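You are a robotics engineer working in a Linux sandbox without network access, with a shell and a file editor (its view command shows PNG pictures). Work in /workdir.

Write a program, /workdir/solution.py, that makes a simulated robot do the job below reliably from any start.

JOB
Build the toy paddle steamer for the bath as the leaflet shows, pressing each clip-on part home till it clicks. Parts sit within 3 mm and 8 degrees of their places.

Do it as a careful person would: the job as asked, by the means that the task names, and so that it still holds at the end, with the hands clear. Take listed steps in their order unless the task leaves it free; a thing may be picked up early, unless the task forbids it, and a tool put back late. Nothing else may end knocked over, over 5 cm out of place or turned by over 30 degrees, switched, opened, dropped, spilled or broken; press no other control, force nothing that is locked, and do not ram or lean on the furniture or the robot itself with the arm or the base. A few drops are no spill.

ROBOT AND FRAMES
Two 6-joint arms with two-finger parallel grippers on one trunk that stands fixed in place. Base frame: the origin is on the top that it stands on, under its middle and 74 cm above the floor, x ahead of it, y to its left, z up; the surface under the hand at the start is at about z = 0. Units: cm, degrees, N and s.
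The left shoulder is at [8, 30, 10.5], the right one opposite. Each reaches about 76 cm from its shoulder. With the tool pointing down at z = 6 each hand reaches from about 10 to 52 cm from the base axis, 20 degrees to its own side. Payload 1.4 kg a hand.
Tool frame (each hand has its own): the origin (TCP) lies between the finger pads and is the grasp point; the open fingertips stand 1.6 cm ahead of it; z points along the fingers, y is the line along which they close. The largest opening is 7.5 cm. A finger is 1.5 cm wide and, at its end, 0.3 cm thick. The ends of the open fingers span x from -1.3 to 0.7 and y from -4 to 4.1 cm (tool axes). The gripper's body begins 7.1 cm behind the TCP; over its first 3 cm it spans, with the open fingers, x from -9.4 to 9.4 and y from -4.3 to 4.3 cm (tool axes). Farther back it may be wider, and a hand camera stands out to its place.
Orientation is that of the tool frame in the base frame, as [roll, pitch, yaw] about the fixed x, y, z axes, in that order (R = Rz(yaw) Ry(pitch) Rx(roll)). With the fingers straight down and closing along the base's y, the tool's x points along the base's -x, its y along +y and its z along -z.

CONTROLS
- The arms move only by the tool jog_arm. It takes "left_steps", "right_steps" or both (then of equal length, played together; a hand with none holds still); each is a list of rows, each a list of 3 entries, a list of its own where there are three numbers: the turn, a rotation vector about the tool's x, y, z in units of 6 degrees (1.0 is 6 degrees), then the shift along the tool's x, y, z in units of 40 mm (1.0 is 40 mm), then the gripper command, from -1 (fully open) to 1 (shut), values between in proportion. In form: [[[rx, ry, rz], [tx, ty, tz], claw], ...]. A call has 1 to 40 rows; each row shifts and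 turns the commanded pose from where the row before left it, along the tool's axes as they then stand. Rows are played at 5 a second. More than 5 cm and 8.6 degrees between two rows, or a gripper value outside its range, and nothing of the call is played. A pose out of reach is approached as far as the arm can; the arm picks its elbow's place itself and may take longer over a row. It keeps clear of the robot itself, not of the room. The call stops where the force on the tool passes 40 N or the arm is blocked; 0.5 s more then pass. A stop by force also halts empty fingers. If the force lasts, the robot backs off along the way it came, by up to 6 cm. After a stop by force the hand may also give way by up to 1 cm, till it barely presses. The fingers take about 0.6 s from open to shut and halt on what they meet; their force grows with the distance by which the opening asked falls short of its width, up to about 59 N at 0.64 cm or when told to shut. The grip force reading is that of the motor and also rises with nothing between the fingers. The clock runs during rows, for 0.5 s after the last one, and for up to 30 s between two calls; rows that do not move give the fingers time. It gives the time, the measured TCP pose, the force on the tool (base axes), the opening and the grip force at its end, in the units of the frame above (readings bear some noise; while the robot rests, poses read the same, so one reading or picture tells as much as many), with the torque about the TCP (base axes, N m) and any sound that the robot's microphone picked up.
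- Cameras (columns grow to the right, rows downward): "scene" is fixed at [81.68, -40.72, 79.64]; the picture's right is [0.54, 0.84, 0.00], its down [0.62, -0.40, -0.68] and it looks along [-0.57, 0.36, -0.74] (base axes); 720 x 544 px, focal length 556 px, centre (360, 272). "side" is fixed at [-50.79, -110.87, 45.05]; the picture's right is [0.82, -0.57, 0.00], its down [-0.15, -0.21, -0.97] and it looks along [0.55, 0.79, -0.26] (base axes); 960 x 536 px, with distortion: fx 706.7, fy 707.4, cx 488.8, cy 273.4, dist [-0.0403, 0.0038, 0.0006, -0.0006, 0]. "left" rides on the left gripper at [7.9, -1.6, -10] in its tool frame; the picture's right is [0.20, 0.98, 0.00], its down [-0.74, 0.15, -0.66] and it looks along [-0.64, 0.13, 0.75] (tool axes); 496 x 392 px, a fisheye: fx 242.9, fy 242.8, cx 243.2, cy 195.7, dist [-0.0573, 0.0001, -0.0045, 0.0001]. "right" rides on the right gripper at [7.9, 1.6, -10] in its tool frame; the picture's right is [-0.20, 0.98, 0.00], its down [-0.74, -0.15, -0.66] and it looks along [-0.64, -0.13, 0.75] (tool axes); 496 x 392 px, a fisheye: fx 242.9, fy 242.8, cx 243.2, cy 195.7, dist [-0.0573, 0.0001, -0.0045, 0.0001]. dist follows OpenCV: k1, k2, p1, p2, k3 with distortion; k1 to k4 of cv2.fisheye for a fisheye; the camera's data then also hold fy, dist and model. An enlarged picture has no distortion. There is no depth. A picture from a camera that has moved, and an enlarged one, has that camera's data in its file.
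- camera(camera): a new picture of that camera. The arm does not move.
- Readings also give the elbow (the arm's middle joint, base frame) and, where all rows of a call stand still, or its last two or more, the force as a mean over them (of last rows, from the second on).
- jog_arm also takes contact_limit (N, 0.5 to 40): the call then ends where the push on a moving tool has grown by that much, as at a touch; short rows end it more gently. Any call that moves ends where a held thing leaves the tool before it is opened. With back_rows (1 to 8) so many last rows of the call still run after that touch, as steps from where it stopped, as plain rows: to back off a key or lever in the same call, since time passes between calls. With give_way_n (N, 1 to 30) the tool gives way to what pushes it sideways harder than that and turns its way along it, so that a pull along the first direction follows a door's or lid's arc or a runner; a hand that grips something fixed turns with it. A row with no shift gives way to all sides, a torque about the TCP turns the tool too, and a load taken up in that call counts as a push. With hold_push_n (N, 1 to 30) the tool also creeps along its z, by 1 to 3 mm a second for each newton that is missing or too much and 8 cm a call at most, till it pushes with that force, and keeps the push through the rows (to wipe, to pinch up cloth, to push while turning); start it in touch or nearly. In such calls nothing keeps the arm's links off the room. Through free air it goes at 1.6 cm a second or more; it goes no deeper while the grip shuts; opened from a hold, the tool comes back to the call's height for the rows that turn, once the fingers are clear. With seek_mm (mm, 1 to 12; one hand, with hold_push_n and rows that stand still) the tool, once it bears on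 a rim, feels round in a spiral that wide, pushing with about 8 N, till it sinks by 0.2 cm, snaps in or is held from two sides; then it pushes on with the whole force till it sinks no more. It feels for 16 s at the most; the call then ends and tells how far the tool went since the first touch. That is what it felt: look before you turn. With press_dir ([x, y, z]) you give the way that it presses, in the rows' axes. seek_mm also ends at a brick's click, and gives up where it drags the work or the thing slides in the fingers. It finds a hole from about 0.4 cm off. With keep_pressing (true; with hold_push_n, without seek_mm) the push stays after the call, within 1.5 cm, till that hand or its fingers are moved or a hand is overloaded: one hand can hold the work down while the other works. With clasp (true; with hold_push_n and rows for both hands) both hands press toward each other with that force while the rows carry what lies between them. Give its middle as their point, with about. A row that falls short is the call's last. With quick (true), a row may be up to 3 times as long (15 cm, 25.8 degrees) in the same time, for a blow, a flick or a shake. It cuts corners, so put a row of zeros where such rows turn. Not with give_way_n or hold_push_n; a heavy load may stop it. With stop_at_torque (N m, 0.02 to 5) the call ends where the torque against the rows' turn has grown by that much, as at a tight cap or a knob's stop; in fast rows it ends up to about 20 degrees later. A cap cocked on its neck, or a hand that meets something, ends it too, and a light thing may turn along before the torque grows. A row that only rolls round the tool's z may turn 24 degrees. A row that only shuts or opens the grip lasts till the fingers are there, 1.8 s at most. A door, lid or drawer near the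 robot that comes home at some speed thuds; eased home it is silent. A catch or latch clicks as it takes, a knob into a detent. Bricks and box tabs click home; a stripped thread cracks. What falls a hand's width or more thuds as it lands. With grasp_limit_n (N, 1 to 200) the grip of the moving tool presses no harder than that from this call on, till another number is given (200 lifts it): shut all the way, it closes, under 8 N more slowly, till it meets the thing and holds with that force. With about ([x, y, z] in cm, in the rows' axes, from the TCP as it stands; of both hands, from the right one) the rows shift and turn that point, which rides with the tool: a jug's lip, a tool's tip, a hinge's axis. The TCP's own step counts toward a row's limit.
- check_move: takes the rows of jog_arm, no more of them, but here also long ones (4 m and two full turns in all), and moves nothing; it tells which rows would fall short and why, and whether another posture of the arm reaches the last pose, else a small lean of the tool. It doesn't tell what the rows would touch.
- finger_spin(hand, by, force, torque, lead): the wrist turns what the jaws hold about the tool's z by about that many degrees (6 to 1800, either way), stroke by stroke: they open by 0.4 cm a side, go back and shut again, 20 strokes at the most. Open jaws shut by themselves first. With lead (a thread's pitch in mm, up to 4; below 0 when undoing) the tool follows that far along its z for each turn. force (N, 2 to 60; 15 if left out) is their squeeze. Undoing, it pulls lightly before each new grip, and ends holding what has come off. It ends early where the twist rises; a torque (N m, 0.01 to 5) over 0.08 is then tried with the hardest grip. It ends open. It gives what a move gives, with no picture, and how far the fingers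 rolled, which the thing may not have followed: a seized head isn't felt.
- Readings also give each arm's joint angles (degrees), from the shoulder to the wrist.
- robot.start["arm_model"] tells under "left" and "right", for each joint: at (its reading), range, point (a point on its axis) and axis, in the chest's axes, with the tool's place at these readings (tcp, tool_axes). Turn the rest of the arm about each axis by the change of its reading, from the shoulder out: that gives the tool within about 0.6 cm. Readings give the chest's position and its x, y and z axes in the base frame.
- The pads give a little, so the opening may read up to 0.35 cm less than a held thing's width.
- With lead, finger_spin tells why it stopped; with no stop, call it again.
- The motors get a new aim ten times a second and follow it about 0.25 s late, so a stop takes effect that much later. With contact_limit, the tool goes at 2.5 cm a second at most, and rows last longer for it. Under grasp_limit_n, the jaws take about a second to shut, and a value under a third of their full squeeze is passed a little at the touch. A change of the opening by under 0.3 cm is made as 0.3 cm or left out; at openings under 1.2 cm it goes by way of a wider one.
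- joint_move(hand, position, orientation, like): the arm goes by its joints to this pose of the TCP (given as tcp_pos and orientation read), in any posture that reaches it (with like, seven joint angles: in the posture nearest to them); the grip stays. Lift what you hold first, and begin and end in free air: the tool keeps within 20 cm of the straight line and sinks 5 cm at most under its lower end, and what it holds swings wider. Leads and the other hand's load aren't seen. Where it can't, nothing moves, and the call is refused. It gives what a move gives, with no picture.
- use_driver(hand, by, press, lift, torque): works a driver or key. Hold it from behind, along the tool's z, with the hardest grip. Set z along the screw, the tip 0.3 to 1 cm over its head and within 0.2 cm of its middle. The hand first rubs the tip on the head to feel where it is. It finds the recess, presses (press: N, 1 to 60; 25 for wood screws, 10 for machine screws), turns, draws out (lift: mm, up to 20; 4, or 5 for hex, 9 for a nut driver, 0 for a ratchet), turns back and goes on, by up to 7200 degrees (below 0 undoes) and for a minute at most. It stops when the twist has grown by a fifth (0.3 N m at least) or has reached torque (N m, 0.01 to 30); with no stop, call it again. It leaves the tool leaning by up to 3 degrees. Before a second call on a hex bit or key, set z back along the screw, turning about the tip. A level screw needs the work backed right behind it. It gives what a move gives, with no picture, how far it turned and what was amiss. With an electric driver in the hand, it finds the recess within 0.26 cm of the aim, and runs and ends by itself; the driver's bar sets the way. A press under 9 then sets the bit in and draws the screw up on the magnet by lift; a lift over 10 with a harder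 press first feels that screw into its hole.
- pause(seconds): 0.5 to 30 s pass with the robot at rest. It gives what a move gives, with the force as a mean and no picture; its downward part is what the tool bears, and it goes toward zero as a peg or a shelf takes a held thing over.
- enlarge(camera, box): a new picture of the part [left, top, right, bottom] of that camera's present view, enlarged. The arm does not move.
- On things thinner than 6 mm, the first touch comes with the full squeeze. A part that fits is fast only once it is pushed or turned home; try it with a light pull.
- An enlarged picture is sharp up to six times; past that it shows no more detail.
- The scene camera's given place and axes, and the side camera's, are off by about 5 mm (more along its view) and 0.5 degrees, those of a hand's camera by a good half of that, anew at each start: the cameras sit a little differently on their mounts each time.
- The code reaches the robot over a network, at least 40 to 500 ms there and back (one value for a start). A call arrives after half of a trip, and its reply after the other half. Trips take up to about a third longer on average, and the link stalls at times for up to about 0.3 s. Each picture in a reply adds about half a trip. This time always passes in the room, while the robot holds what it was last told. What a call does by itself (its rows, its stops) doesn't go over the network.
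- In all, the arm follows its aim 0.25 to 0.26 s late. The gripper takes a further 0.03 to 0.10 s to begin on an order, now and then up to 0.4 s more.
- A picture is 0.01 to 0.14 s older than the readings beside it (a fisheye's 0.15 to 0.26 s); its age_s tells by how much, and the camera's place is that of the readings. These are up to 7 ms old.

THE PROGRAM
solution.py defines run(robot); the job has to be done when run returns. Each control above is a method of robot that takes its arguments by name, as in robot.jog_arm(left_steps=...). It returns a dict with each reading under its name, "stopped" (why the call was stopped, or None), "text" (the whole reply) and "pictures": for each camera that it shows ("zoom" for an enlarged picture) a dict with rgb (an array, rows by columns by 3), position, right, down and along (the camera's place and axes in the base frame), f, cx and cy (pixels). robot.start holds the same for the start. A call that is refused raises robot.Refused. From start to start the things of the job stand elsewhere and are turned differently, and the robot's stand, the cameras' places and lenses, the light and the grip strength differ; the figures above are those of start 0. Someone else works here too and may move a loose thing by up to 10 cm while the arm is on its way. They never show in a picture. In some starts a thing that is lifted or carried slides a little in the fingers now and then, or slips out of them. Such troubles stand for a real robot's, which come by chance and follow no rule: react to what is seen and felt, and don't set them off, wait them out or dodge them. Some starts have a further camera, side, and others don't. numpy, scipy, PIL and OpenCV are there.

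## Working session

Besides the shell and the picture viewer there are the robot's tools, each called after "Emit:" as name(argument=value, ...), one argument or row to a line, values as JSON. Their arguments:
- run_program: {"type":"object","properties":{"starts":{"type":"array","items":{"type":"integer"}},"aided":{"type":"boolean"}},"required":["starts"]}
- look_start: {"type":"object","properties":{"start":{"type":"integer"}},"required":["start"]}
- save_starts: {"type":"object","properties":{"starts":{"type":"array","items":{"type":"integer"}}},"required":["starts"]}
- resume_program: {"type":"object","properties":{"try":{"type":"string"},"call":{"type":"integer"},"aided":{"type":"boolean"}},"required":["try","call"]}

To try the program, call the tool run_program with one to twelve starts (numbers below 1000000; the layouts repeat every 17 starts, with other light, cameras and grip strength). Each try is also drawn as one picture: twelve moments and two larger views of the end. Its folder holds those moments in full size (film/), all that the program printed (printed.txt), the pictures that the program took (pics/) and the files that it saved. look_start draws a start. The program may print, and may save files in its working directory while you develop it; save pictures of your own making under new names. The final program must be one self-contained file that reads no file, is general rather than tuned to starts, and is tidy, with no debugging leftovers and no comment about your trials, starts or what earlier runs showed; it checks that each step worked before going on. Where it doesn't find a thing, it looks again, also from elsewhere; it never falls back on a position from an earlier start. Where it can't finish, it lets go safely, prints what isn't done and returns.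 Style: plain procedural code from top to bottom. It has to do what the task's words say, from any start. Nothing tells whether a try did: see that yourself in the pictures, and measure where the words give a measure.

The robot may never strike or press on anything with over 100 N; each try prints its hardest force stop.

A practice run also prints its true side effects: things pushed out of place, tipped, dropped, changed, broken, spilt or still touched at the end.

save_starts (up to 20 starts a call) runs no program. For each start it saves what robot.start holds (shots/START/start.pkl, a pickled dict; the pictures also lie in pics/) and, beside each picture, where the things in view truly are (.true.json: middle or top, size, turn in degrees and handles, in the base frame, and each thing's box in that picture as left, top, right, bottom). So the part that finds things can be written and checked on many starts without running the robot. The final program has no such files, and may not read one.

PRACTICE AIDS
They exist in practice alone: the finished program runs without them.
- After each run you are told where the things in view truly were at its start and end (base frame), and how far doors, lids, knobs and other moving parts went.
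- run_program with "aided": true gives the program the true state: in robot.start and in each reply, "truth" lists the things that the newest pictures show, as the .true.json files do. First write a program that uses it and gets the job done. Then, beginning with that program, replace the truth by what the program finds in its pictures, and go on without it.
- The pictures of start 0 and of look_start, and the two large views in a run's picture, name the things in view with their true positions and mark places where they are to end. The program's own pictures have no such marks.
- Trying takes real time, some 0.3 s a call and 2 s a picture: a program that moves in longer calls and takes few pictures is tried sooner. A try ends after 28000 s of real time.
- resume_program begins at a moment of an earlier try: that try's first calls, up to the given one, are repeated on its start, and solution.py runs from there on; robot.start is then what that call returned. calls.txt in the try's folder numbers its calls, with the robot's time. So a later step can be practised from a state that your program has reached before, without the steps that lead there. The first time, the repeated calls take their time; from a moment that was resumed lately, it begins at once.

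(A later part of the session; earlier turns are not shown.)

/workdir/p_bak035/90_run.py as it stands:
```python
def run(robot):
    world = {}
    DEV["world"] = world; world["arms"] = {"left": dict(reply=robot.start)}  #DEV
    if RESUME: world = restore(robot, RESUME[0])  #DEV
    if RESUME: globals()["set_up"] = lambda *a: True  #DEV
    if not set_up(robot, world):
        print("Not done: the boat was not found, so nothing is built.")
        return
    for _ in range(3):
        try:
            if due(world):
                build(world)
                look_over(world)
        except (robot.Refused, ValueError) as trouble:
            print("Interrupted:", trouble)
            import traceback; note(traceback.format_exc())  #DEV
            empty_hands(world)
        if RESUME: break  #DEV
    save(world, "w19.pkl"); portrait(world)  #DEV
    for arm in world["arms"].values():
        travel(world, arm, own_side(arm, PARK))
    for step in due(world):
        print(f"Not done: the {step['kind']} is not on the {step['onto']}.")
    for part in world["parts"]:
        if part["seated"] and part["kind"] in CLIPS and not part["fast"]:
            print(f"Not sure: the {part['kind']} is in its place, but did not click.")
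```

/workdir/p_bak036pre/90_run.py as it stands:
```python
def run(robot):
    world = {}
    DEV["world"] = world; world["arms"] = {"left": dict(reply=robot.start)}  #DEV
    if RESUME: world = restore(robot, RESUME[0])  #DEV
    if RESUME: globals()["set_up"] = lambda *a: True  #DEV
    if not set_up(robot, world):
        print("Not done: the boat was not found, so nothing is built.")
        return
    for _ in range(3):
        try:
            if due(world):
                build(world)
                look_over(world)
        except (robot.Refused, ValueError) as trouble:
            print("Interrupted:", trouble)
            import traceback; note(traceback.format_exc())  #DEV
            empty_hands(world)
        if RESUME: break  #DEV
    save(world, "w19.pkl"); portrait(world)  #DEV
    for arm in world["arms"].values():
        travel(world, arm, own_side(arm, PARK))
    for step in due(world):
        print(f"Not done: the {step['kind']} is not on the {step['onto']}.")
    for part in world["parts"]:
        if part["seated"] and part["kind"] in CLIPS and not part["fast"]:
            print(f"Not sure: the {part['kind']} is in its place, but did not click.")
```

View /workdir/v/a.jpg

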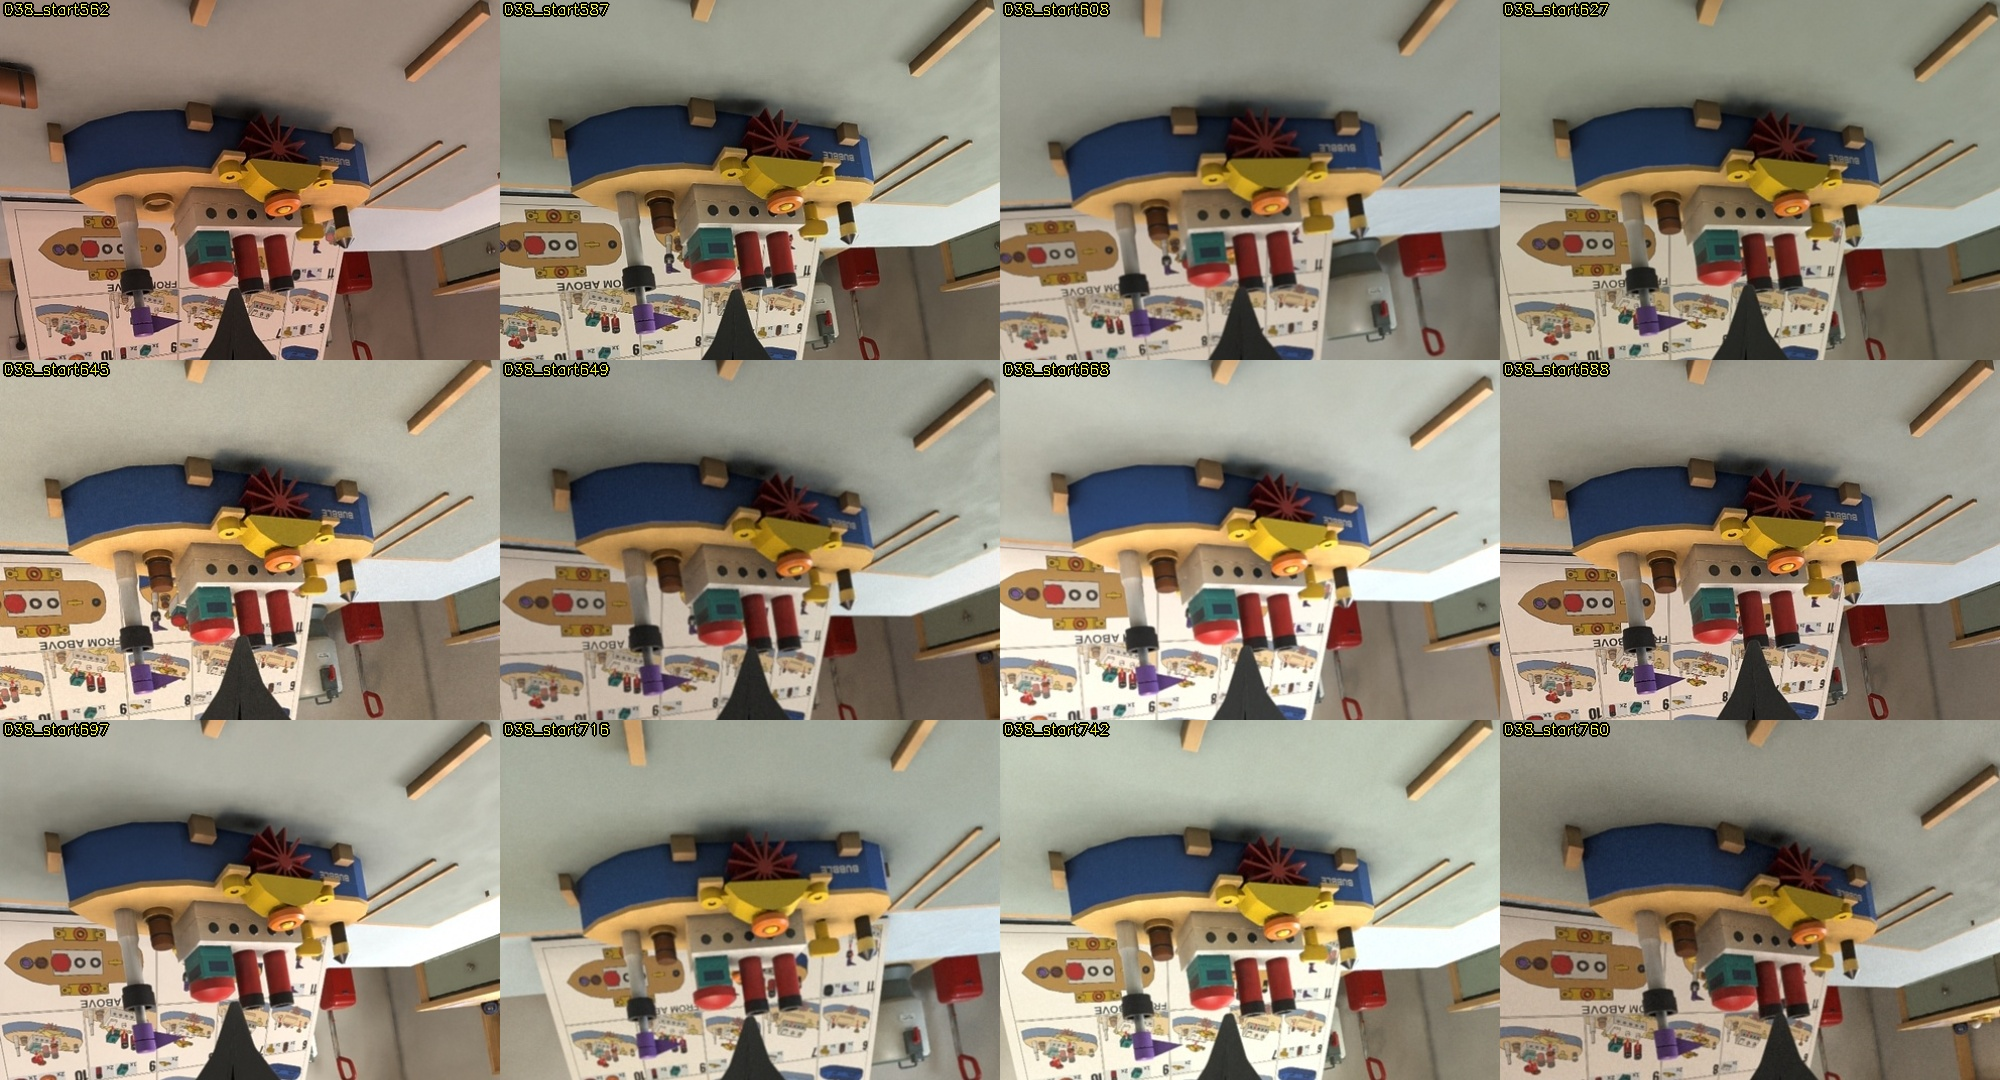

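```bash
cd /workdir; cat p/90_run.py; ps aux | grep python | grep -v grep | head; df -h /workdir | tail -1; free -m
```

```text
def recover(world):
    """Puts things straight after the work was broken off."""
    if "astray" in world:
        find_board(world, world.pop("astray"))
    empty_hands(world)
    save(world, "wr.pkl")  #DEV
    back_in_cradle(world)
    for part in world["parts"]:
        if part["seated"] and part["kind"] in CLIPS and not part["fast"]:
            press_home(world, part)
    look_over(world)


def run(robot):
    world, tries, broken_off = {}, 3, False
    DEV["world"] = world; world["arms"] = {"left": dict(reply=robot.start)}  #DEV
    if RESUME: world = restore(robot, RESUME[0]); tries = 1  #DEV
    if RESUME: globals()["set_up"] = lambda *a: True  #DEV
    if not set_up(robot, world):
        print("Not done: the boat was not found, so nothing is built.")
        return
    while tries:
        try:
            if broken_off:
                recover(world)
            world["surveyed"] = world["surveyed"] or take_stock(world)
            if world["surveyed"] and due(world):
                build(world)
                look_over(world)
            tries, broken_off = tries - 1, False
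        except (BoardMoved, robot.Refused, ValueError) as trouble:
            print("Broken off:", trouble)
            import traceback; note(traceback.format_exc())  #DEV
            tries, broken_off = tries - (not isinstance(trouble, BoardMoved)), True
    world["alarms_left"] = 0
    if broken_off:
        empty_hands(world)
    save(world, "w19.pkl"); portrait(world)  #DEV
    for arm in world["arms"].values():
        travel(world, arm, own_side(arm, PARK))
    for step in due(world):
        print(f"Not done: the {step['kind']} is not on the {step['onto']}.")
    for part in world["parts"]:
        if part["seated"] and part["kind"] in CLIPS and not part["fast"]:
            print(f"Not sure: the {part['kind']} is in its place, but did not click.")
/dev/vda        252G   22G   61G  26% /
               total        used        free      shared  buff/cache   available
Mem:            3984         434        3275          13         569        3549
Swap:              0           0           0
```

Emit:
run_program(
  starts=[850,868,886,905,923,941,959,978,996,1015,1033,1051],
)

```text
start 850: the program ran to its end; ended at 1887 s after 1470 calls; force stops 0; side effects: none; picture: runs/039_start850/film.png
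truly, at the start (base frame, cm): ballast weight middle [45.0, 27.9, 2.1], turned 72.0 degrees; clockwork motor middle [39.2, 23.4, 3.6], turned 88.0 degrees; paddle shaft middle [38.4, 13.4, 3.5], turned -90.0 degrees; boat deck middle [16.9, -7.8, 1.9], turned -97.0 degrees; life ring middle [15.2, 23.1, 0.4], turned 155.0 degrees; life ring middle [19.9, 8.4, 1.3], turned 30.0 degrees; cargo barrel middle [38.0, 33.7, 0.8], turned 1.0 degrees; lookout basket middle [10.6, 14.1, 0.8], turned -42.0 degrees; winding knob middle [34.3, 22.8, 1.5], turned 138.0 degrees; boat cabin middle [40.0, -31.1, 2.9], turned -90.0 degrees; paddle guard middle [26.4, -29.5, 2.4], turned -90.0 degrees; boat funnel middle [43.5, -23.3, 1.9], turned 44.0 degrees; paddle guard middle [20.5, -36.0, 2.1], turned 71.0 degrees; boat funnel middle [45.8, -36.0, 1.8], turned -117.0 degrees; wheelhouse middle [24.9, -49.4, 1.3], turned 92.0 degrees; wheelhouse roof middle [31.4, -46.8, 1.4], turned -131.0 degrees
truly, at the end (base frame, cm): ballast weight middle [37.6, -11.0, 2.6], turned 0.0 degrees; clockwork motor middle [37.5, -0.6, 4.1], turned 91.0 degrees; paddle shaft middle [37.5, -6.9, 4.0], turned -90.0 degrees; boat deck middle [37.5, -7.5, 5.7], turned -90.0 degrees; life ring middle [32.0, -7.0, 7.8], turned -10.0 degrees; life ring middle [43.0, -7.0, 7.8], turned -4.0 degrees; cargo barrel middle [37.5, -14.5, 6.6], turned -161.0 degrees; lookout basket middle [37.6, -16.9, 11.6], turned -123.0 degrees; winding knob middle [37.5, -0.6, 7.1], turned 92.0 degrees; boat cabin middle [37.5, -7.9, 7.3], turned -90.0 degrees; paddle guard middle [43.0, -7.0, 6.8], turned -90.0 degrees; boat funnel middle [37.5, -4.6, 10.6], turned 132.0 degrees; paddle guard middle [32.0, -7.0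, 6.8], turned 90.0 degrees; boat funnel middle [37.5, -7.6, 10.6], turned 128.0 degrees; wheelhouse middle [37.5, -11.0, 9.8], turned 90.0 degrees; wheelhouse roof middle [37.5, -11.0, 11.5], turned 34.0 degrees

start 868: the program ran to its end; ended at 1783 s after 1187 calls; force stops 0; side effects: none; picture: runs/039_start868/film.png
truly, at the start (base frame, cm): ballast weight middle [53.1, 30.9, 1.6], turned 6.0 degrees; clockwork motor middle [45.8, 34.0, 3.2], turned -34.0 degrees; paddle shaft middle [36.5, 11.6, 3.5], turned 64.0 degrees; boat deck middle [28.6, -7.5, 2.5], turned -90.0 degrees; life ring middle [24.3, 10.4, 1.3], turned 78.0 degrees; life ring middle [23.7, 34.9, 0.4], turned 81.0 degrees; cargo barrel middle [45.7, 24.6, 2.2], turned -96.0 degrees; lookout basket middle [29.3, 26.6, 1.7], turned 14.0 degrees; winding knob middle [38.7, 25.1, 1.5], turned -37.0 degrees; boat cabin middle [47.4, -30.0, 2.9], turned -90.0 degrees; paddle guard middle [32.1, -31.6, 2.1], turned -136.0 degrees; boat funnel middle [40.8, -23.1, 1.9], turned 90.0 degrees; paddle guard middle [16.1, -12.7, 1.2], turned -92.0 degrees; boat funnel middle [48.3, -50.5, 1.0], turned 79.0 degrees; wheelhouse middle [42.3, -47.0, 2.1], turned 29.0 degrees; wheelhouse roof middle [31.2, -24.0, 1.7], turned 91.0 degrees
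truly, at the end (base frame, cm): ballast weight middle [42.5, -11.1, 2.6], turned -90.0 degrees; clockwork motor middle [42.5, -0.7, 4.1], turned -90.0 degrees; paddle shaft middle [42.6, -7.0, 4.0], turned 90.0 degrees; boat deck middle [42.5, -7.6, 5.7], turned -90.0 degrees; life ring middle [48.0, -7.0, 7.8], turned 11.0 degrees; life ring middle [37.0, -7.1, 7.8], turned -96.0 degrees; cargo barrel middle [42.5, -14.5, 6.6], turned -174.0 degrees; lookout basket middle [42.5, -17.0, 11.6], turned -128.0 degrees; winding knob middle [42.5, -0.7, 7.1], turned 91.0 degrees; boat cabin middle [42.5, -8.0, 7.3], turned -90.0 degrees; paddle guard middle [48.0, -7.1, 6.8], turned 90.0 degrees; boat funnel middle [42.5, -4.7, 10.6], turned 151.0 degrees; paddle guard middle [37.0, -7.1, 6.8], turned 90.0 degrees; boat funnel middle [42.5, -7.7, 10.6], turned -51.0 degrees; wheelhouse middle [42.5, -11.1, 9.8], turned 91.0 degrees; wheelhouse roof middle [42.5, -11.1, 11.5], turned -39.0 degrees

start 886: the program ran to its end; ended at 1813 s after 1144 calls; force stops 0; side effects: none; picture: runs/039_start886/film.png
truly, at the start (base frame, cm): ballast weight middle [36.2, 13.4, 2.1], turned -67.0 degrees; clockwork motor middle [46.0, 23.6, 3.2], turned -37.0 degrees; paddle shaft middle [43.4, 3.4, 3.5], turned -90.0 degrees; boat deck middle [28.6, -17.5, 2.5], turned -90.0 degrees; life ring middle [21.0, 18.2, 1.1], turned -104.0 degrees; life ring middle [22.3, 3.1, 1.3], turned -160.0 degrees; cargo barrel middle [45.8, 10.8, 2.2], turned -62.0 degrees; lookout basket middle [29.6, -1.3, 1.7], turned -46.0 degrees; winding knob middle [52.4, 8.8, 0.8], turned -38.0 degrees; boat cabin middle [47.2, -43.9, 2.9], turned 7.0 degrees; paddle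 guard middle [31.8, -42.2, 2.1], turned 51.0 degrees; boat funnel middle [40.8, -32.7, 1.9], turned 82.0 degrees; paddle guard middle [21.3, -41.9, 2.1], turned 146.0 degrees; boat funnel middle [38.9, -46.9, 1.9], turned 19.0 degrees; wheelhouse middle [50.8, -53.3, 2.4], turned 91.0 degrees; wheelhouse roof middle [37.4, -55.2, 1.7], turned 143.0 degrees
truly, at the end (base frame, cm): ballast weight middle [42.6, -21.0, 2.6], turned 0.0 degrees; clockwork motor middle [42.5, -10.7, 4.1], turned -90.0 degrees; paddle shaft middle [42.6, -17.0, 4.0], turned -90.0 degrees; boat deck middle [42.5, -17.6, 5.7], turned -90.0 degrees; life ring middle [37.0, -17.1, 7.8], turned 175.0 degrees; life ring middle [48.0, -17.1, 7.8], turned 130.0 degrees; cargo barrel middle [42.6, -24.6, 6.6], turned 171.0 degrees; lookout basket middle [42.5, -27.1, 11.6], turned -125.0 degrees; winding knob middle [42.5, -10.7, 7.1], turned 89.0 degrees; boat cabin middle [42.5, -18.0, 7.3], turned -90.0 degrees; paddle guard middle [37.0, -17.1, 6.8], turned 90.0 degrees; boat funnel middle [42.5, -17.7, 10.6], turned 158.0 degrees; paddle guard middle [48.0, -17.1, 6.8], turned -90.0 degrees; boat funnel middle [42.5, -14.7, 10.6], turned 109.0 degrees; wheelhouse middle [42.6, -21.1, 9.8], turned 90.0 degrees; wheelhouse roof middle [42.6, -21.1, 11.5], turned 123.0 degrees

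start 905: the program ran to its end; ended at 1635 s after 1144 calls; force stops 0; side effects: none; picture: runs/039_start905/film.png
truly, at the start (base frame, cm): ballast weight middle [32.5, 15.8, 2.1], turned 106.0 degrees; clockwork motor middle [47.3, 28.6, 3.6], turned 102.0 degrees; paddle shaft middle [43.4, 13.4, 3.5], turned -90.0 degrees; boat deck middle [28.6, -7.5, 2.5], turned -90.0 degrees; life ring middle [16.5, 7.7, 0.4], turned 96.0 degrees; life ring middle [10.0, 16.0, 0.4], turned 135.0 degrees; cargo barrel middle [52.5, 17.4, 1.3], turned -107.0 degrees; lookout basket middle [27.3, 31.3, 1.7], turned 3.0 degrees; winding knob middle [38.3, 26.5, 1.5], turned -157.0 degrees; boat cabin middle [47.6, -33.1, 2.9], turned 79.0 degrees; paddle guard middle [36.3, -36.2, 2.1], turned 179.0 degrees; boat funnel middle [50.0, -18.0, 1.9], turned 164.0 degrees; paddle guard middle [17.1, -19.4, 1.2], turned 140.0 degrees; boat funnel middle [45.2, -43.7, 1.9], turned -33.0 degrees; wheelhouse middle [50.6, -42.6, 2.4], turned 161.0 degrees; wheelhouse roof middle [31.9, -24.6, 1.7], turned 23.0 degrees
truly, at the end (base frame, cm): ballast weight middle [42.4, -11.0, 2.6], turned 90.0 degrees; clockwork motor middle [42.5, -0.6, 4.1], turned 89.0 degrees; paddle shaft middle [42.5, -7.1, 4.0], turned -90.0 degrees; boat deck middle [42.5, -7.6, 5.7], turned -90.0 degrees; life ring middle [47.9, -7.1, 7.8], turned 42.0 degrees; life ring middle [37.0, -7.1, 7.8], turned -3.0 degrees; cargo barrel middle [42.5, -14.5, 6.6], turned -175.0 degrees; lookout basket middle [42.5, -17.0, 11.6], turned 116.0 degrees; winding knob middle [42.5, -0.6, 7.1], turned 90.0 degrees; boat cabin middle [42.5, -8.0, 7.3], turned -90.0 degrees; paddle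 guard middle [37.0, -7.1, 6.8], turned 90.0 degrees; boat funnel middle [42.4, -4.7, 10.6], turned 54.0 degrees; paddle guard middle [48.0, -7.1, 6.8], turned 90.0 degrees; boat funnel middle [42.5, -7.7, 10.6], turned 128.0 degrees; wheelhouse middle [42.5, -11.1, 9.8], turned -89.0 degrees; wheelhouse roof middle [42.5, -11.1, 11.5], turned -6.0 degrees

start 923: the program ran to its end; ended at 2695 s after 1679 calls; force stops 0; side effects: none; picture: runs/039_start923/film.png
truly, at the start (base frame, cm): ballast weight middle [50.5, 44.9, 1.3], turned 90.0 degrees; clockwork motor middle [35.9, 37.5, 3.6], turned -28.0 degrees; paddle shaft middle [43.4, 23.4, 3.5], turned -90.0 degrees; boat deck middle [20.6, 2.1, 1.6], turned -169.0 degrees; life ring middle [29.9, 19.7, 1.3], turned -135.0 degrees; life ring middle [32.4, 45.9, 0.4], turned 63.0 degrees; cargo barrel middle [50.1, 34.2, 2.2], turned -108.0 degrees; lookout basket middle [19.9, 18.1, 0.8], turned 86.0 degrees; winding knob middle [43.3, 38.9, 1.5], turned 175.0 degrees; boat cabin middle [40.3, -23.6, 2.9], turned -46.0 degrees; paddle guard middle [30.4, -11.8, 2.1], turned -173.0 degrees; boat funnel middle [41.2, -14.8, 1.9], turned 23.0 degrees; paddle guard middle [15.3, -14.1, 1.2], turned -172.0 degrees; boat funnel middle [34.3, -39.0, 1.0], turned -101.0 degrees; wheelhouse middle [52.8, -28.9, 1.5], turned 2.0 degrees; wheelhouse roof middle [44.0, -36.6, 1.5], turned 76.0 degrees
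truly, at the end (base frame, cm): ballast weight middle [49.0, 0.5, 2.6], turned 90.0 degrees; clockwork motor middle [48.9, 10.9, 4.1], turned -90.0 degrees; paddle shaft middle [48.8, 4.6, 4.0], turned -90.0 degrees; boat deck middle [48.9, 4.1, 5.7], turned -90.0 degrees; life ring middle [54.4, 4.6, 7.8], turned -137.0 degrees; life ring middle [43.5, 4.5, 7.8], turned 10.0 degrees; cargo barrel middle [48.9, -2.8, 6.6], turned 170.0 degrees; lookout basket middle [48.9, -5.5, 11.6], turned 0.0 degrees; winding knob middle [48.9, 10.9, 7.1], turned 91.0 degrees; boat cabin middle [48.9, 3.7, 7.3], turned -90.0 degrees; paddle guard middle [43.4, 4.6, 6.8], turned 90.0 degrees; boat funnel middle [48.9, 7.0, 10.6], turned 126.0 degrees; paddle guard middle [54.4, 4.6, 6.8], turned 90.0 degrees; boat funnel middle [48.9, 4.0, 10.6], turned 37.0 degrees; wheelhouse middle [48.9, 0.6, 9.8], turned 90.0 degrees; wheelhouse roof middle [48.9, 0.6, 11.5], turned -175.0 degrees
Broken off: the board is not where it was

start 941: the program ran to its end; ended at 1467 s after 1083 calls; force stops 0; side effects: none; picture: runs/039_start941/film.png
truly, at the start (base frame, cm): ballast weight middle [52.9, 28.9, 1.6], turned 93.0 degrees; clockwork motor middle [34.8, 33.9, 3.2], turned -136.0 degrees; paddle shaft middle [43.4, 13.4, 3.5], turned -90.0 degrees; boat deck middle [22.0, -8.7, 1.9], turned 53.0 degrees; life ring middle [4.5, 10.0, 0.4], turned -27.0 degrees; life ring middle [20.9, 35.2, 0.4], turned -154.0 degrees; cargo barrel middle [47.0, 26.8, 2.2], turned 165.0 degrees; lookout basket middle [31.3, 12.4, 1.7], turned 66.0 degrees; winding knob middle [40.6, 30.5, 1.5], turned -33.0 degrees; boat cabin middle [47.4, -30.0, 2.9], turned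 -90.0 degrees; paddle guard middle [37.2, -29.0, 2.1], turned -165.0 degrees; boat funnel middle [39.9, -23.8, 1.9], turned -28.0 degrees; paddle guard middle [25.9, -39.5, 2.1], turned 97.0 degrees; boat funnel middle [42.5, -50.2, 1.0], turned 131.0 degrees; wheelhouse middle [49.6, -45.6, 2.4], turned 134.0 degrees; wheelhouse roof middle [37.7, -36.3, 1.7], turned 157.0 degrees
truly, at the end (base frame, cm): ballast weight middle [42.5, -11.1, 2.6], turned 90.0 degrees; clockwork motor middle [42.5, -0.7, 4.1], turned 90.0 degrees; paddle shaft middle [42.6, -7.0, 4.0], turned -90.0 degrees; boat deck middle [42.5, -7.6, 5.7], turned -90.0 degrees; life ring middle [48.0, -7.1, 7.8], turned -115.0 degrees; life ring middle [37.1, -7.2, 7.8], turned 53.0 degrees; cargo barrel middle [42.5, -14.6, 6.6], turned 58.0 degrees; lookout basket middle [42.5, -17.0, 11.6], turned 13.0 degrees; winding knob middle [42.5, -0.7, 7.1], turned 90.0 degrees; boat cabin middle [42.5, -8.0, 7.3], turned -90.0 degrees; paddle guard middle [37.0, -7.1, 6.8], turned 90.0 degrees; boat funnel middle [42.5, -4.7, 10.6], turned 99.0 degrees; paddle guard middle [48.0, -7.1, 6.8], turned 90.0 degrees; boat funnel middle [42.5, -7.7, 10.6], turned 37.0 degrees; wheelhouse middle [42.5, -11.1, 9.8], turned 90.0 degrees; wheelhouse roof middle [42.5, -11.1, 11.5], turned 150.0 degrees

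start 959: the program ran to its end; ended at 1839 s after 1145 calls; force stops 0; side effects: none; picture: runs/039_start959/film.png
truly, at the start (base frame, cm): ballast weight middle [53.9, 38.0, 1.3], turned -56.0 degrees; clockwork motor middle [47.4, 26.0, 3.6], turned -90.0 degrees; paddle shaft middle [43.4, 18.4, 3.5], turned -90.0 degrees; boat deck middle [28.6, -2.5, 2.5], turned -90.0 degrees; life ring middle [28.8, 26.9, 1.3], turned -35.0 degrees; life ring middle [29.2, 41.8, 0.4], turned -105.0 degrees; cargo barrel middle [36.8, 29.6, 2.2], turned 142.0 degrees; lookout basket middle [14.4, 16.1, 0.8], turned -161.0 degrees; winding knob middle [38.2, 34.9, 1.5], turned -87.0 degrees; boat cabin middle [47.4, -25.0, 2.9], turned -90.0 degrees; paddle guard middle [31.4, -24.5, 2.4], turned -90.0 degrees; boat funnel middle [42.0, -24.9, 1.9], turned -80.0 degrees; paddle guard middle [16.2, -4.9, 1.2], turned 85.0 degrees; boat funnel middle [40.6, -34.5, 1.9], turned 22.0 degrees; wheelhouse middle [36.7, -40.4, 2.4], turned 48.0 degrees; wheelhouse roof middle [49.8, -42.3, 1.3], turned 49.0 degrees
truly, at the end (base frame, cm): ballast weight middle [42.5, -6.1, 2.6], turned -179.0 degrees; clockwork motor middle [42.4, 4.3, 4.1], turned -90.0 degrees; paddle shaft middle [42.6, -2.1, 4.0], turned -90.0 degrees; boat deck middle [42.5, -2.5, 5.7], turned -90.0 degrees; life ring middle [48.0, -2.1, 7.8], turned -146.0 degrees; life ring middle [37.1, -2.0, 7.8], turned 146.0 degrees; cargo barrel middle [42.6, -9.5, 6.6], turned 117.0 degrees; lookout basket middle [42.5, -12.0, 11.6], turned 143.0 degrees; winding knob middle [42.4, 4.3, 7.1], turned 89.0 degrees; boat cabin middle [42.5, -2.9, 7.3], turned -90.0 degrees; paddle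 guard middle [48.0, -2.0, 6.8], turned -90.0 degrees; boat funnel middle [42.5, 0.4, 10.6], turned 98.0 degrees; paddle guard middle [37.0, -2.0, 6.8], turned 90.0 degrees; boat funnel middle [42.5, -2.6, 10.6], turned 173.0 degrees; wheelhouse middle [42.5, -6.0, 9.8], turned 90.0 degrees; wheelhouse roof middle [42.5, -6.0, 11.5], turned -126.0 degrees

start 978: the program ran to its end; ended at 1548 s after 1103 calls; force stops 0; side effects: none; picture: runs/039_start978/film.png
truly, at the start (base frame, cm): ballast weight middle [44.2, 25.6, 2.1], turned -36.0 degrees; clockwork motor middle [47.3, 19.3, 3.6], turned 0.0 degrees; paddle shaft middle [43.4, 13.4, 3.5], turned -90.0 degrees; boat deck middle [25.9, -1.9, 2.5], turned 104.0 degrees; life ring middle [22.0, 19.4, 1.3], turned -152.0 degrees; life ring middle [12.5, 15.4, 0.4], turned 138.0 degrees; cargo barrel middle [36.6, 27.4, 2.2], turned -66.0 degrees; lookout basket middle [27.9, 23.8, 1.7], turned -173.0 degrees; winding knob middle [35.5, 31.7, 1.5], turned 74.0 degrees; boat cabin middle [47.4, -30.0, 2.9], turned -90.0 degrees; paddle guard middle [32.6, -33.4, 2.1], turned 66.0 degrees; boat funnel middle [42.7, -25.5, 1.9], turned -5.0 degrees; paddle guard middle [20.6, -34.6, 1.9], turned 67.0 degrees; boat funnel middle [31.7, -21.7, 1.9], turned -72.0 degrees; wheelhouse middle [49.9, -43.7, 2.4], turned 64.0 degrees; wheelhouse roof middle [42.0, -43.0, 1.7], turned -116.0 degrees
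truly, at the end (base frame, cm): ballast weight middle [42.5, -11.1, 2.6], turned -90.0 degrees; clockwork motor middle [42.5, -0.7, 4.1], turned -90.0 degrees; paddle shaft middle [42.6, -7.0, 4.0], turned -90.0 degrees; boat deck middle [42.5, -7.6, 5.7], turned -90.0 degrees; life ring middle [37.0, -7.2, 7.8], turned -108.0 degrees; life ring middle [48.0, -7.0, 7.8], turned 56.0 degrees; cargo barrel middle [42.5, -14.6, 6.6], turned 124.0 degrees; lookout basket middle [42.5, -17.0, 11.6], turned -118.0 degrees; winding knob middle [42.5, -0.7, 7.1], turned 94.0 degrees; boat cabin middle [42.5, -8.0, 7.3], turned -90.0 degrees; paddle guard middle [37.0, -7.1, 6.8], turned 90.0 degrees; boat funnel middle [42.5, -7.7, 10.6], turned 173.0 degrees; paddle guard middle [48.0, -7.1, 6.8], turned 90.0 degrees; boat funnel middle [42.5, -4.7, 10.6], turned 98.0 degrees; wheelhouse middle [42.5, -11.1, 9.8], turned 91.0 degrees; wheelhouse roof middle [42.5, -11.1, 11.5], turned -91.0 degrees

start 996: the program ran to its end; ended at 1466 s after 1094 calls; force stops 0; side effects: none; picture: runs/039_start996/film.png
truly, at the start (base frame, cm): ballast weight middle [44.2, 15.1, 2.1], turned -4.0 degrees; clockwork motor middle [50.1, 11.6, 3.6], turned 95.0 degrees; paddle shaft middle [43.4, 3.4, 3.5], turned -90.0 degrees; boat deck middle [27.3, -11.9, 2.5], turned 83.0 degrees; life ring middle [20.0, 4.0, 0.4], turned 92.0 degrees; life ring middle [13.0, 6.2, 0.4], turned 142.0 degrees; cargo barrel middle [43.1, 19.2, 2.2], turned 82.0 degrees; lookout basket middle [19.9, 10.4, 1.1], turned 89.0 degrees; winding knob middle [37.5, 20.6, 1.5], turned 176.0 degrees; boat cabin middle [46.7, -41.1, 2.9], turned -121.0 degrees; paddle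 guard middle [34.0, -40.9, 2.1], turned 124.0 degrees; boat funnel middle [50.0, -27.2, 1.9], turned 166.0 degrees; paddle guard middle [17.1, -40.3, 1.2], turned 109.0 degrees; boat funnel middle [34.1, -57.7, 1.0], turned -84.0 degrees; wheelhouse middle [45.2, -57.3, 2.1], turned -138.0 degrees; wheelhouse roof middle [49.5, -50.5, 1.7], turned -92.0 degrees
truly, at the end (base frame, cm): ballast weight middle [42.5, -21.0, 2.6], turned -89.0 degrees; clockwork motor middle [42.5, -10.7, 4.1], turned 90.0 degrees; paddle shaft middle [42.6, -17.0, 4.0], turned -90.0 degrees; boat deck middle [42.5, -17.5, 5.7], turned -90.0 degrees; life ring middle [48.1, -17.1, 7.8], turned -166.0 degrees; life ring middle [37.0, -17.1, 7.8], turned -82.0 degrees; cargo barrel middle [42.6, -24.5, 6.6], turned 140.0 degrees; lookout basket middle [42.5, -27.0, 11.6], turned -83.0 degrees; winding knob middle [42.5, -10.7, 7.1], turned 92.0 degrees; boat cabin middle [42.5, -17.9, 7.3], turned -90.0 degrees; paddle guard middle [37.0, -17.0, 6.8], turned 90.0 degrees; boat funnel middle [42.6, -14.6, 10.6], turned 105.0 degrees; paddle guard middle [48.0, -17.0, 6.8], turned 90.0 degrees; boat funnel middle [42.5, -17.6, 10.6], turned 79.0 degrees; wheelhouse middle [42.5, -21.0, 9.8], turned -90.0 degrees; wheelhouse roof middle [42.5, -21.0, 11.5], turned 96.0 degrees

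start 1015: the program ran to its end; ended at 3247 s after 2487 calls; force stops 0; side effects: none; picture: runs/039_start1015/film.png
truly, at the start (base frame, cm): ballast weight middle [38.5, 43.2, 1.7], turned -149.0 degrees; clockwork motor middle [53.3, 30.3, 3.2], turned 139.0 degrees; paddle shaft middle [43.4, 23.4, 3.5], turned -90.0 degrees; boat deck middle [23.4, 7.6, 2.1], turned -6.0 degrees; life ring middle [20.7, 20.6, 0.9], turned 154.0 degrees; life ring middle [20.0, 29.0, 0.4], turned -150.0 degrees; cargo barrel middle [34.5, 40.9, 2.2], turned 167.0 degrees; lookout basket middle [14.2, 19.9, 0.8], turned 7.0 degrees; winding knob middle [44.7, 31.5, 1.5], turned -117.0 degrees; boat cabin middle [49.9, -22.3, 2.9], turned -2.0 degrees; paddle guard middle [31.4, -19.5, 2.4], turned -90.0 degrees; boat funnel middle [39.2, -13.8, 1.9], turned 134.0 degrees; boat funnel middle [35.6, -19.6, 1.9], turned 131.0 degrees; wheelhouse middle [41.1, -37.0, 2.1], turned -173.0 degrees; wheelhouse roof middle [48.4, -28.6, 1.7], turned -83.0 degrees; boat mast middle [32.4, -30.5, 5.5], turned -90.0 degrees
truly, at the end (base frame, cm): ballast weight middle [37.5, 1.1, 3.8], turned -91.0 degrees; clockwork motor middle [27.1, 0.9, 5.1], turned 179.0 degrees; paddle shaft middle [33.6, 0.8, 5.0], turned 1.0 degrees; boat deck middle [34.1, 1.1, 6.6], turned -1.0 degrees; life ring middle [20.5, 20.6, 0.9], turned 155.0 degrees; life ring middle [20.0, 29.0, 0.4], turned -150.0 degrees; cargo barrel middle [40.7, -32.6, 2.2], turned 63.0 degrees; lookout basket middle [14.2, 19.9, 0.8], turned 7.0 degrees; winding knob middle [27.1, 1.6, 7.9], turned 177.0 degrees; boat cabin middle [34.5, 1.5, 8.2], turned -1.0 degrees; paddle guard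 middle [33.7, 6.8, 6.3], turned 179.0 degrees; boat funnel middle [39.6, 32.5, 3.2], turned 2.0 degrees; paddle guard middle [33.5, -3.9, 9.1], turned 179.0 degrees; boat funnel middle [34.2, 2.4, 11.4], turned 19.0 degrees; wheelhouse middle [37.6, 2.1, 10.6], turned -1.0 degrees; wheelhouse roof middle [48.5, -28.6, 1.7], turned -83.0 degrees
Not done: the barrel is not on the deck.
Not done: the funnel is not on the cabin.
Not done: the ring is not on the guard.
Not done: the ring is not on the guard.
Not done: the roof is not on the wheelhouse.
Not done: the basket is not on the mast.
Not done: the flag is not on the mast.

start 1033: the program ran to its end; ended at 1646 s after 1174 calls; force stops 0; side effects: none; picture: runs/039_start1033/film.png
truly, at the start (base frame, cm): ballast weight middle [47.7, 10.2, 2.1], turned -95.0 degrees; clockwork motor middle [41.4, 21.3, 3.6], turned 84.0 degrees; paddle shaft middle [38.6, 5.4, 3.5], turned -12.0 degrees; boat deck middle [21.9, -17.0, 1.7], turned 179.0 degrees; life ring middle [14.1, 12.4, 0.4], turned -175.0 degrees; life ring middle [26.0, 15.5, 1.3], turned -178.0 degrees; cargo barrel middle [36.5, 19.7, 2.2], turned 179.0 degrees; lookout basket middle [25.5, 25.8, 0.8], turned -100.0 degrees; winding knob middle [45.5, 22.7, 0.9], turned 97.0 degrees; boat cabin middle [47.4, -40.0, 2.9], turned -90.0 degrees; paddle guard middle [31.4, -39.5, 2.4], turned -90.0 degrees; boat funnel middle [42.3, -36.9, 1.9], turned 26.0 degrees; paddle guard middle [29.7, -55.5, 2.1], turned 11.0 degrees; boat funnel middle [36.2, -45.6, 1.9], turned -45.0 degrees; wheelhouse middle [36.5, -36.7, 2.4], turned 40.0 degrees; wheelhouse roof middle [38.2, -55.7, 1.7], turned -112.0 degrees
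truly, at the end (base frame, cm): ballast weight middle [42.4, -21.1, 2.6], turned 90.0 degrees; clockwork motor middle [42.5, -10.7, 4.1], turned 90.0 degrees; paddle shaft middle [42.5, -17.1, 4.0], turned -90.0 degrees; boat deck middle [42.5, -17.6, 5.7], turned -90.0 degrees; life ring middle [48.0, -17.2, 7.8], turned -67.0 degrees; life ring middle [37.1, -17.1, 7.8], turned -43.0 degrees; cargo barrel middle [42.5, -24.6, 6.6], turned 25.0 degrees; lookout basket middle [42.4, -27.1, 11.6], turned 21.0 degrees; winding knob middle [42.5, -10.7, 7.1], turned 92.0 degrees; boat cabin middle [42.5, -18.0, 7.3], turned -90.0 degrees; paddle guard middle [48.0, -17.1, 6.8], turned -90.0 degrees; boat funnel middle [42.5, -14.7, 10.6], turned 158.0 degrees; paddle guard middle [37.0, -17.1, 6.8], turned 90.0 degrees; boat funnel middle [42.5, -17.7, 10.6], turned 113.0 degrees; wheelhouse middle [42.6, -21.1, 9.8], turned 90.0 degrees; wheelhouse roof middle [42.6, -21.1, 11.5], turned -148.0 degrees

start 1051: the program ran to its end; ended at 1512 s after 1093 calls; force stops 0; side effects: none; picture: runs/039_start1051/film.png
truly, at the start (base frame, cm): ballast weight middle [51.6, 33.5, 1.6], turned 84.0 degrees; clockwork motor middle [44.8, 24.5, 3.6], turned -43.0 degrees; paddle shaft middle [43.4, 13.4, 3.5], turned -90.0 degrees; boat deck middle [21.5, 2.8, 1.9], turned 32.0 degrees; life ring middle [19.6, 10.7, 0.4], turned 106.0 degrees; life ring middle [25.0, 25.8, 1.3], turned -62.0 degrees; cargo barrel middle [37.4, 26.6, 2.2], turned 125.0 degrees; lookout basket middle [17.2, 35.6, 0.8], turned -127.0 degrees; winding knob middle [41.9, 32.8, 1.0], turned 178.0 degrees; boat cabin middle [47.4, -30.0, 2.9], turned -90.0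 degrees; paddle guard middle [31.4, -29.5, 2.4], turned -90.0 degrees; boat funnel middle [39.4, -27.0, 3.2], turned -90.0 degrees; paddle guard middle [24.3, -39.6, 2.1], turned -52.0 degrees; boat funnel middle [47.6, -48.9, 1.0], turned -107.0 degrees; wheelhouse middle [37.7, -41.7, 2.4], turned -12.0 degrees; wheelhouse roof middle [43.0, -47.3, 1.3], turned 148.0 degrees
truly, at the end (base frame, cm): ballast weight middle [42.4, -11.1, 2.6], turned -90.0 degrees; clockwork motor middle [42.4, -0.7, 4.1], turned -90.0 degrees; paddle shaft middle [42.5, -7.1, 4.0], turned -90.0 degrees; boat deck middle [42.4, -7.6, 5.7], turned -90.0 degrees; life ring middle [47.9, -7.0, 7.8], turned 112.0 degrees; life ring middle [36.9, -7.1, 7.8], turned -21.0 degrees; cargo barrel middle [42.4, -14.6, 6.6], turned -2.0 degrees; lookout basket middle [42.5, -17.1, 11.6], turned -39.0 degrees; winding knob middle [42.4, -0.7, 7.1], turned 91.0 degrees; boat cabin middle [42.4, -8.0, 7.3], turned -90.0 degrees; paddle guard middle [47.9, -7.1, 6.8], turned -90.0 degrees; boat funnel middle [42.4, -7.7, 10.6], turned -69.0 degrees; paddle guard middle [36.9, -7.1, 6.8], turned 90.0 degrees; boat funnel middle [42.4, -4.7, 10.6], turned -127.0 degrees; wheelhouse middle [42.4, -11.1, 9.8], turned 90.0 degrees; wheelhouse roof middle [42.4, -11.1, 11.5], turned -31.0 degrees
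```

```bash
cd /workdir; ls runs/039_start1015 runs/039_start1015/film; head -5 runs/039_start1015/calls.txt; ls runs/039_start1015/pics | wc -l; cat runs/039_start1015/printed.txt | head -20
```

```text
runs/039_start1015:
calls.txt
film
film.png
pics
printed.txt
solution.py

runs/039_start1015/film:
00_0s.png
01_77s.png
02_168s.png
03_263s.png
04_517s.png
05_805s.png
06_1108s.png
07_1513s.png
08_2073s.png
09_2419s.png
10_2822s.png
11_3247s.png
1 3.4 s jog_arm
2 4.6 s jog_arm
3 6.7 s jog_arm
4 7.1 s enlarge
5 8.4 s jog_arm
1588
Not done: the barrel is not on the deck.
Not done: the funnel is not on the cabin.
Not done: the ring is not on the guard.
Not done: the ring is not on the guard.
Not done: the roof is not on the wheelhouse.
Not done: the basket is not on the mast.
Not done: the flag is not on the mast.
```

View /workdir/runs/039_start1015/film.png

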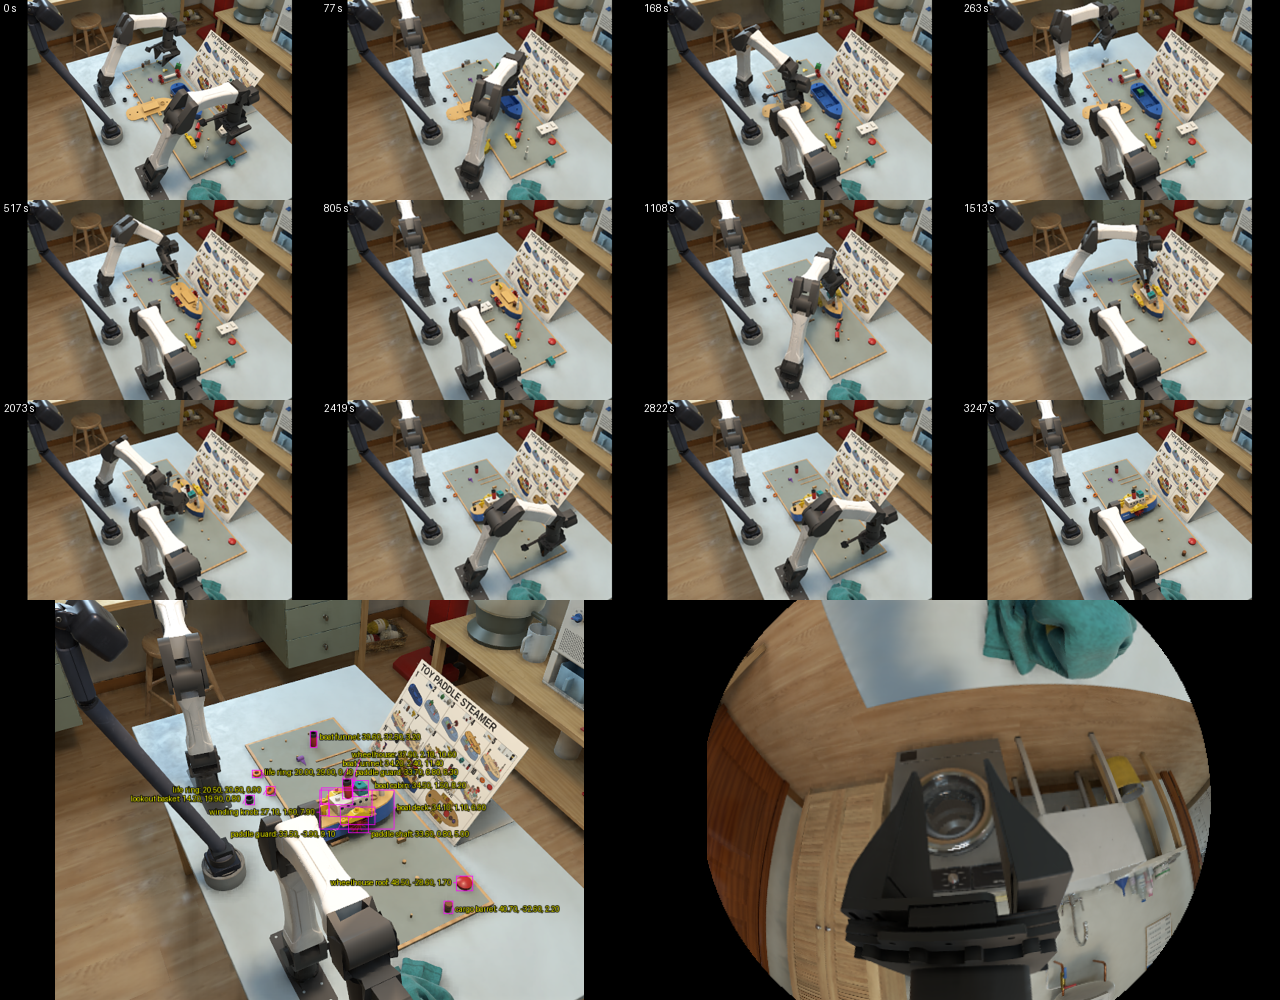

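```bash
cd /workdir; cat pics.py; awk '$2>1150 && $2<2450' runs/039_start1015/calls.txt | awk '{print $4}' | sort | uniq -c; awk '$2>1150 && $2<2450' runs/039_start1015/calls.txt | awk 'BEGIN{p=0}{ if($2-p>6) print $0, "gap", $2-p; p=$2}' | head -80; ls runs/039_start1015/pics | head -5
```

```text
# pics.py RUN n1 n2 ... [-c cols] [-s size]: sheet of debug pictures -> v/s.jpg
import sys,glob,cv2,numpy as np
a=sys.argv[1:];cols=4;size=400
if '-c' in a: i=a.index('-c');cols=int(a[i+1]);del a[i:i+2]
if '-s' in a: i=a.index('-s');size=int(a[i+1]);del a[i:i+2]
ims=[];run=None
for x in a:
    if '_' in x: run=glob.glob('/workdir/runs/*'+x)[-1];continue
    for n in (range(int(x.split('-')[0]),int(x.split('-')[1])+1) if '-' in x else [int(x)]):
        for f in glob.glob(run+'/d/%03d_*.jpg'%n):
            im=cv2.resize(cv2.imread(f),(size,size),interpolation=cv2.INTER_AREA);t=f.split('/')[-1][:-4]
            cv2.putText(im,t,(3,14),0,.45,(0,0,0),3);cv2.putText(im,t,(3,14),0,.45,(0,255,255),1);ims.append(im)
while len(ims)%cols and len(ims)>cols: ims.append(0*ims[0])
cv2.imwrite('/workdir/v/s.jpg',np.vstack([np.hstack(ims[i:i+cols]) for i in range(0,len(ims),cols)]),[1,88])
     27 check_move
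    281 enlarge
    645 jog_arm
      1 joint_move
864 1152.4 s check_move gap 1152.4
885 1187.9 s jog_arm gap 9.3
901 1212.5 s check_move gap 8.1
944 1278.3 s check_move gap 7.2
958 1303.7 s check_move gap 7
986 1342.9 s jog_arm gap 8
1020 1398.3 s jog_arm gap 9.2
1129 1545.0 s jog_arm gap 17.4
1137 1559.4 s jog_arm gap 7.5
1549 2088.3 s jog_arm gap 9.7
1551 2094.5 s jog_arm gap 6.1
1593 2149.5 s jog_arm gap 6.2
1607 2172.1 s jog_arm gap 8.3
1621 2195.1 s jog_arm gap 9.1
000_left.json
000_left.png
000_right.json
000_right.png
000_scene.json
```

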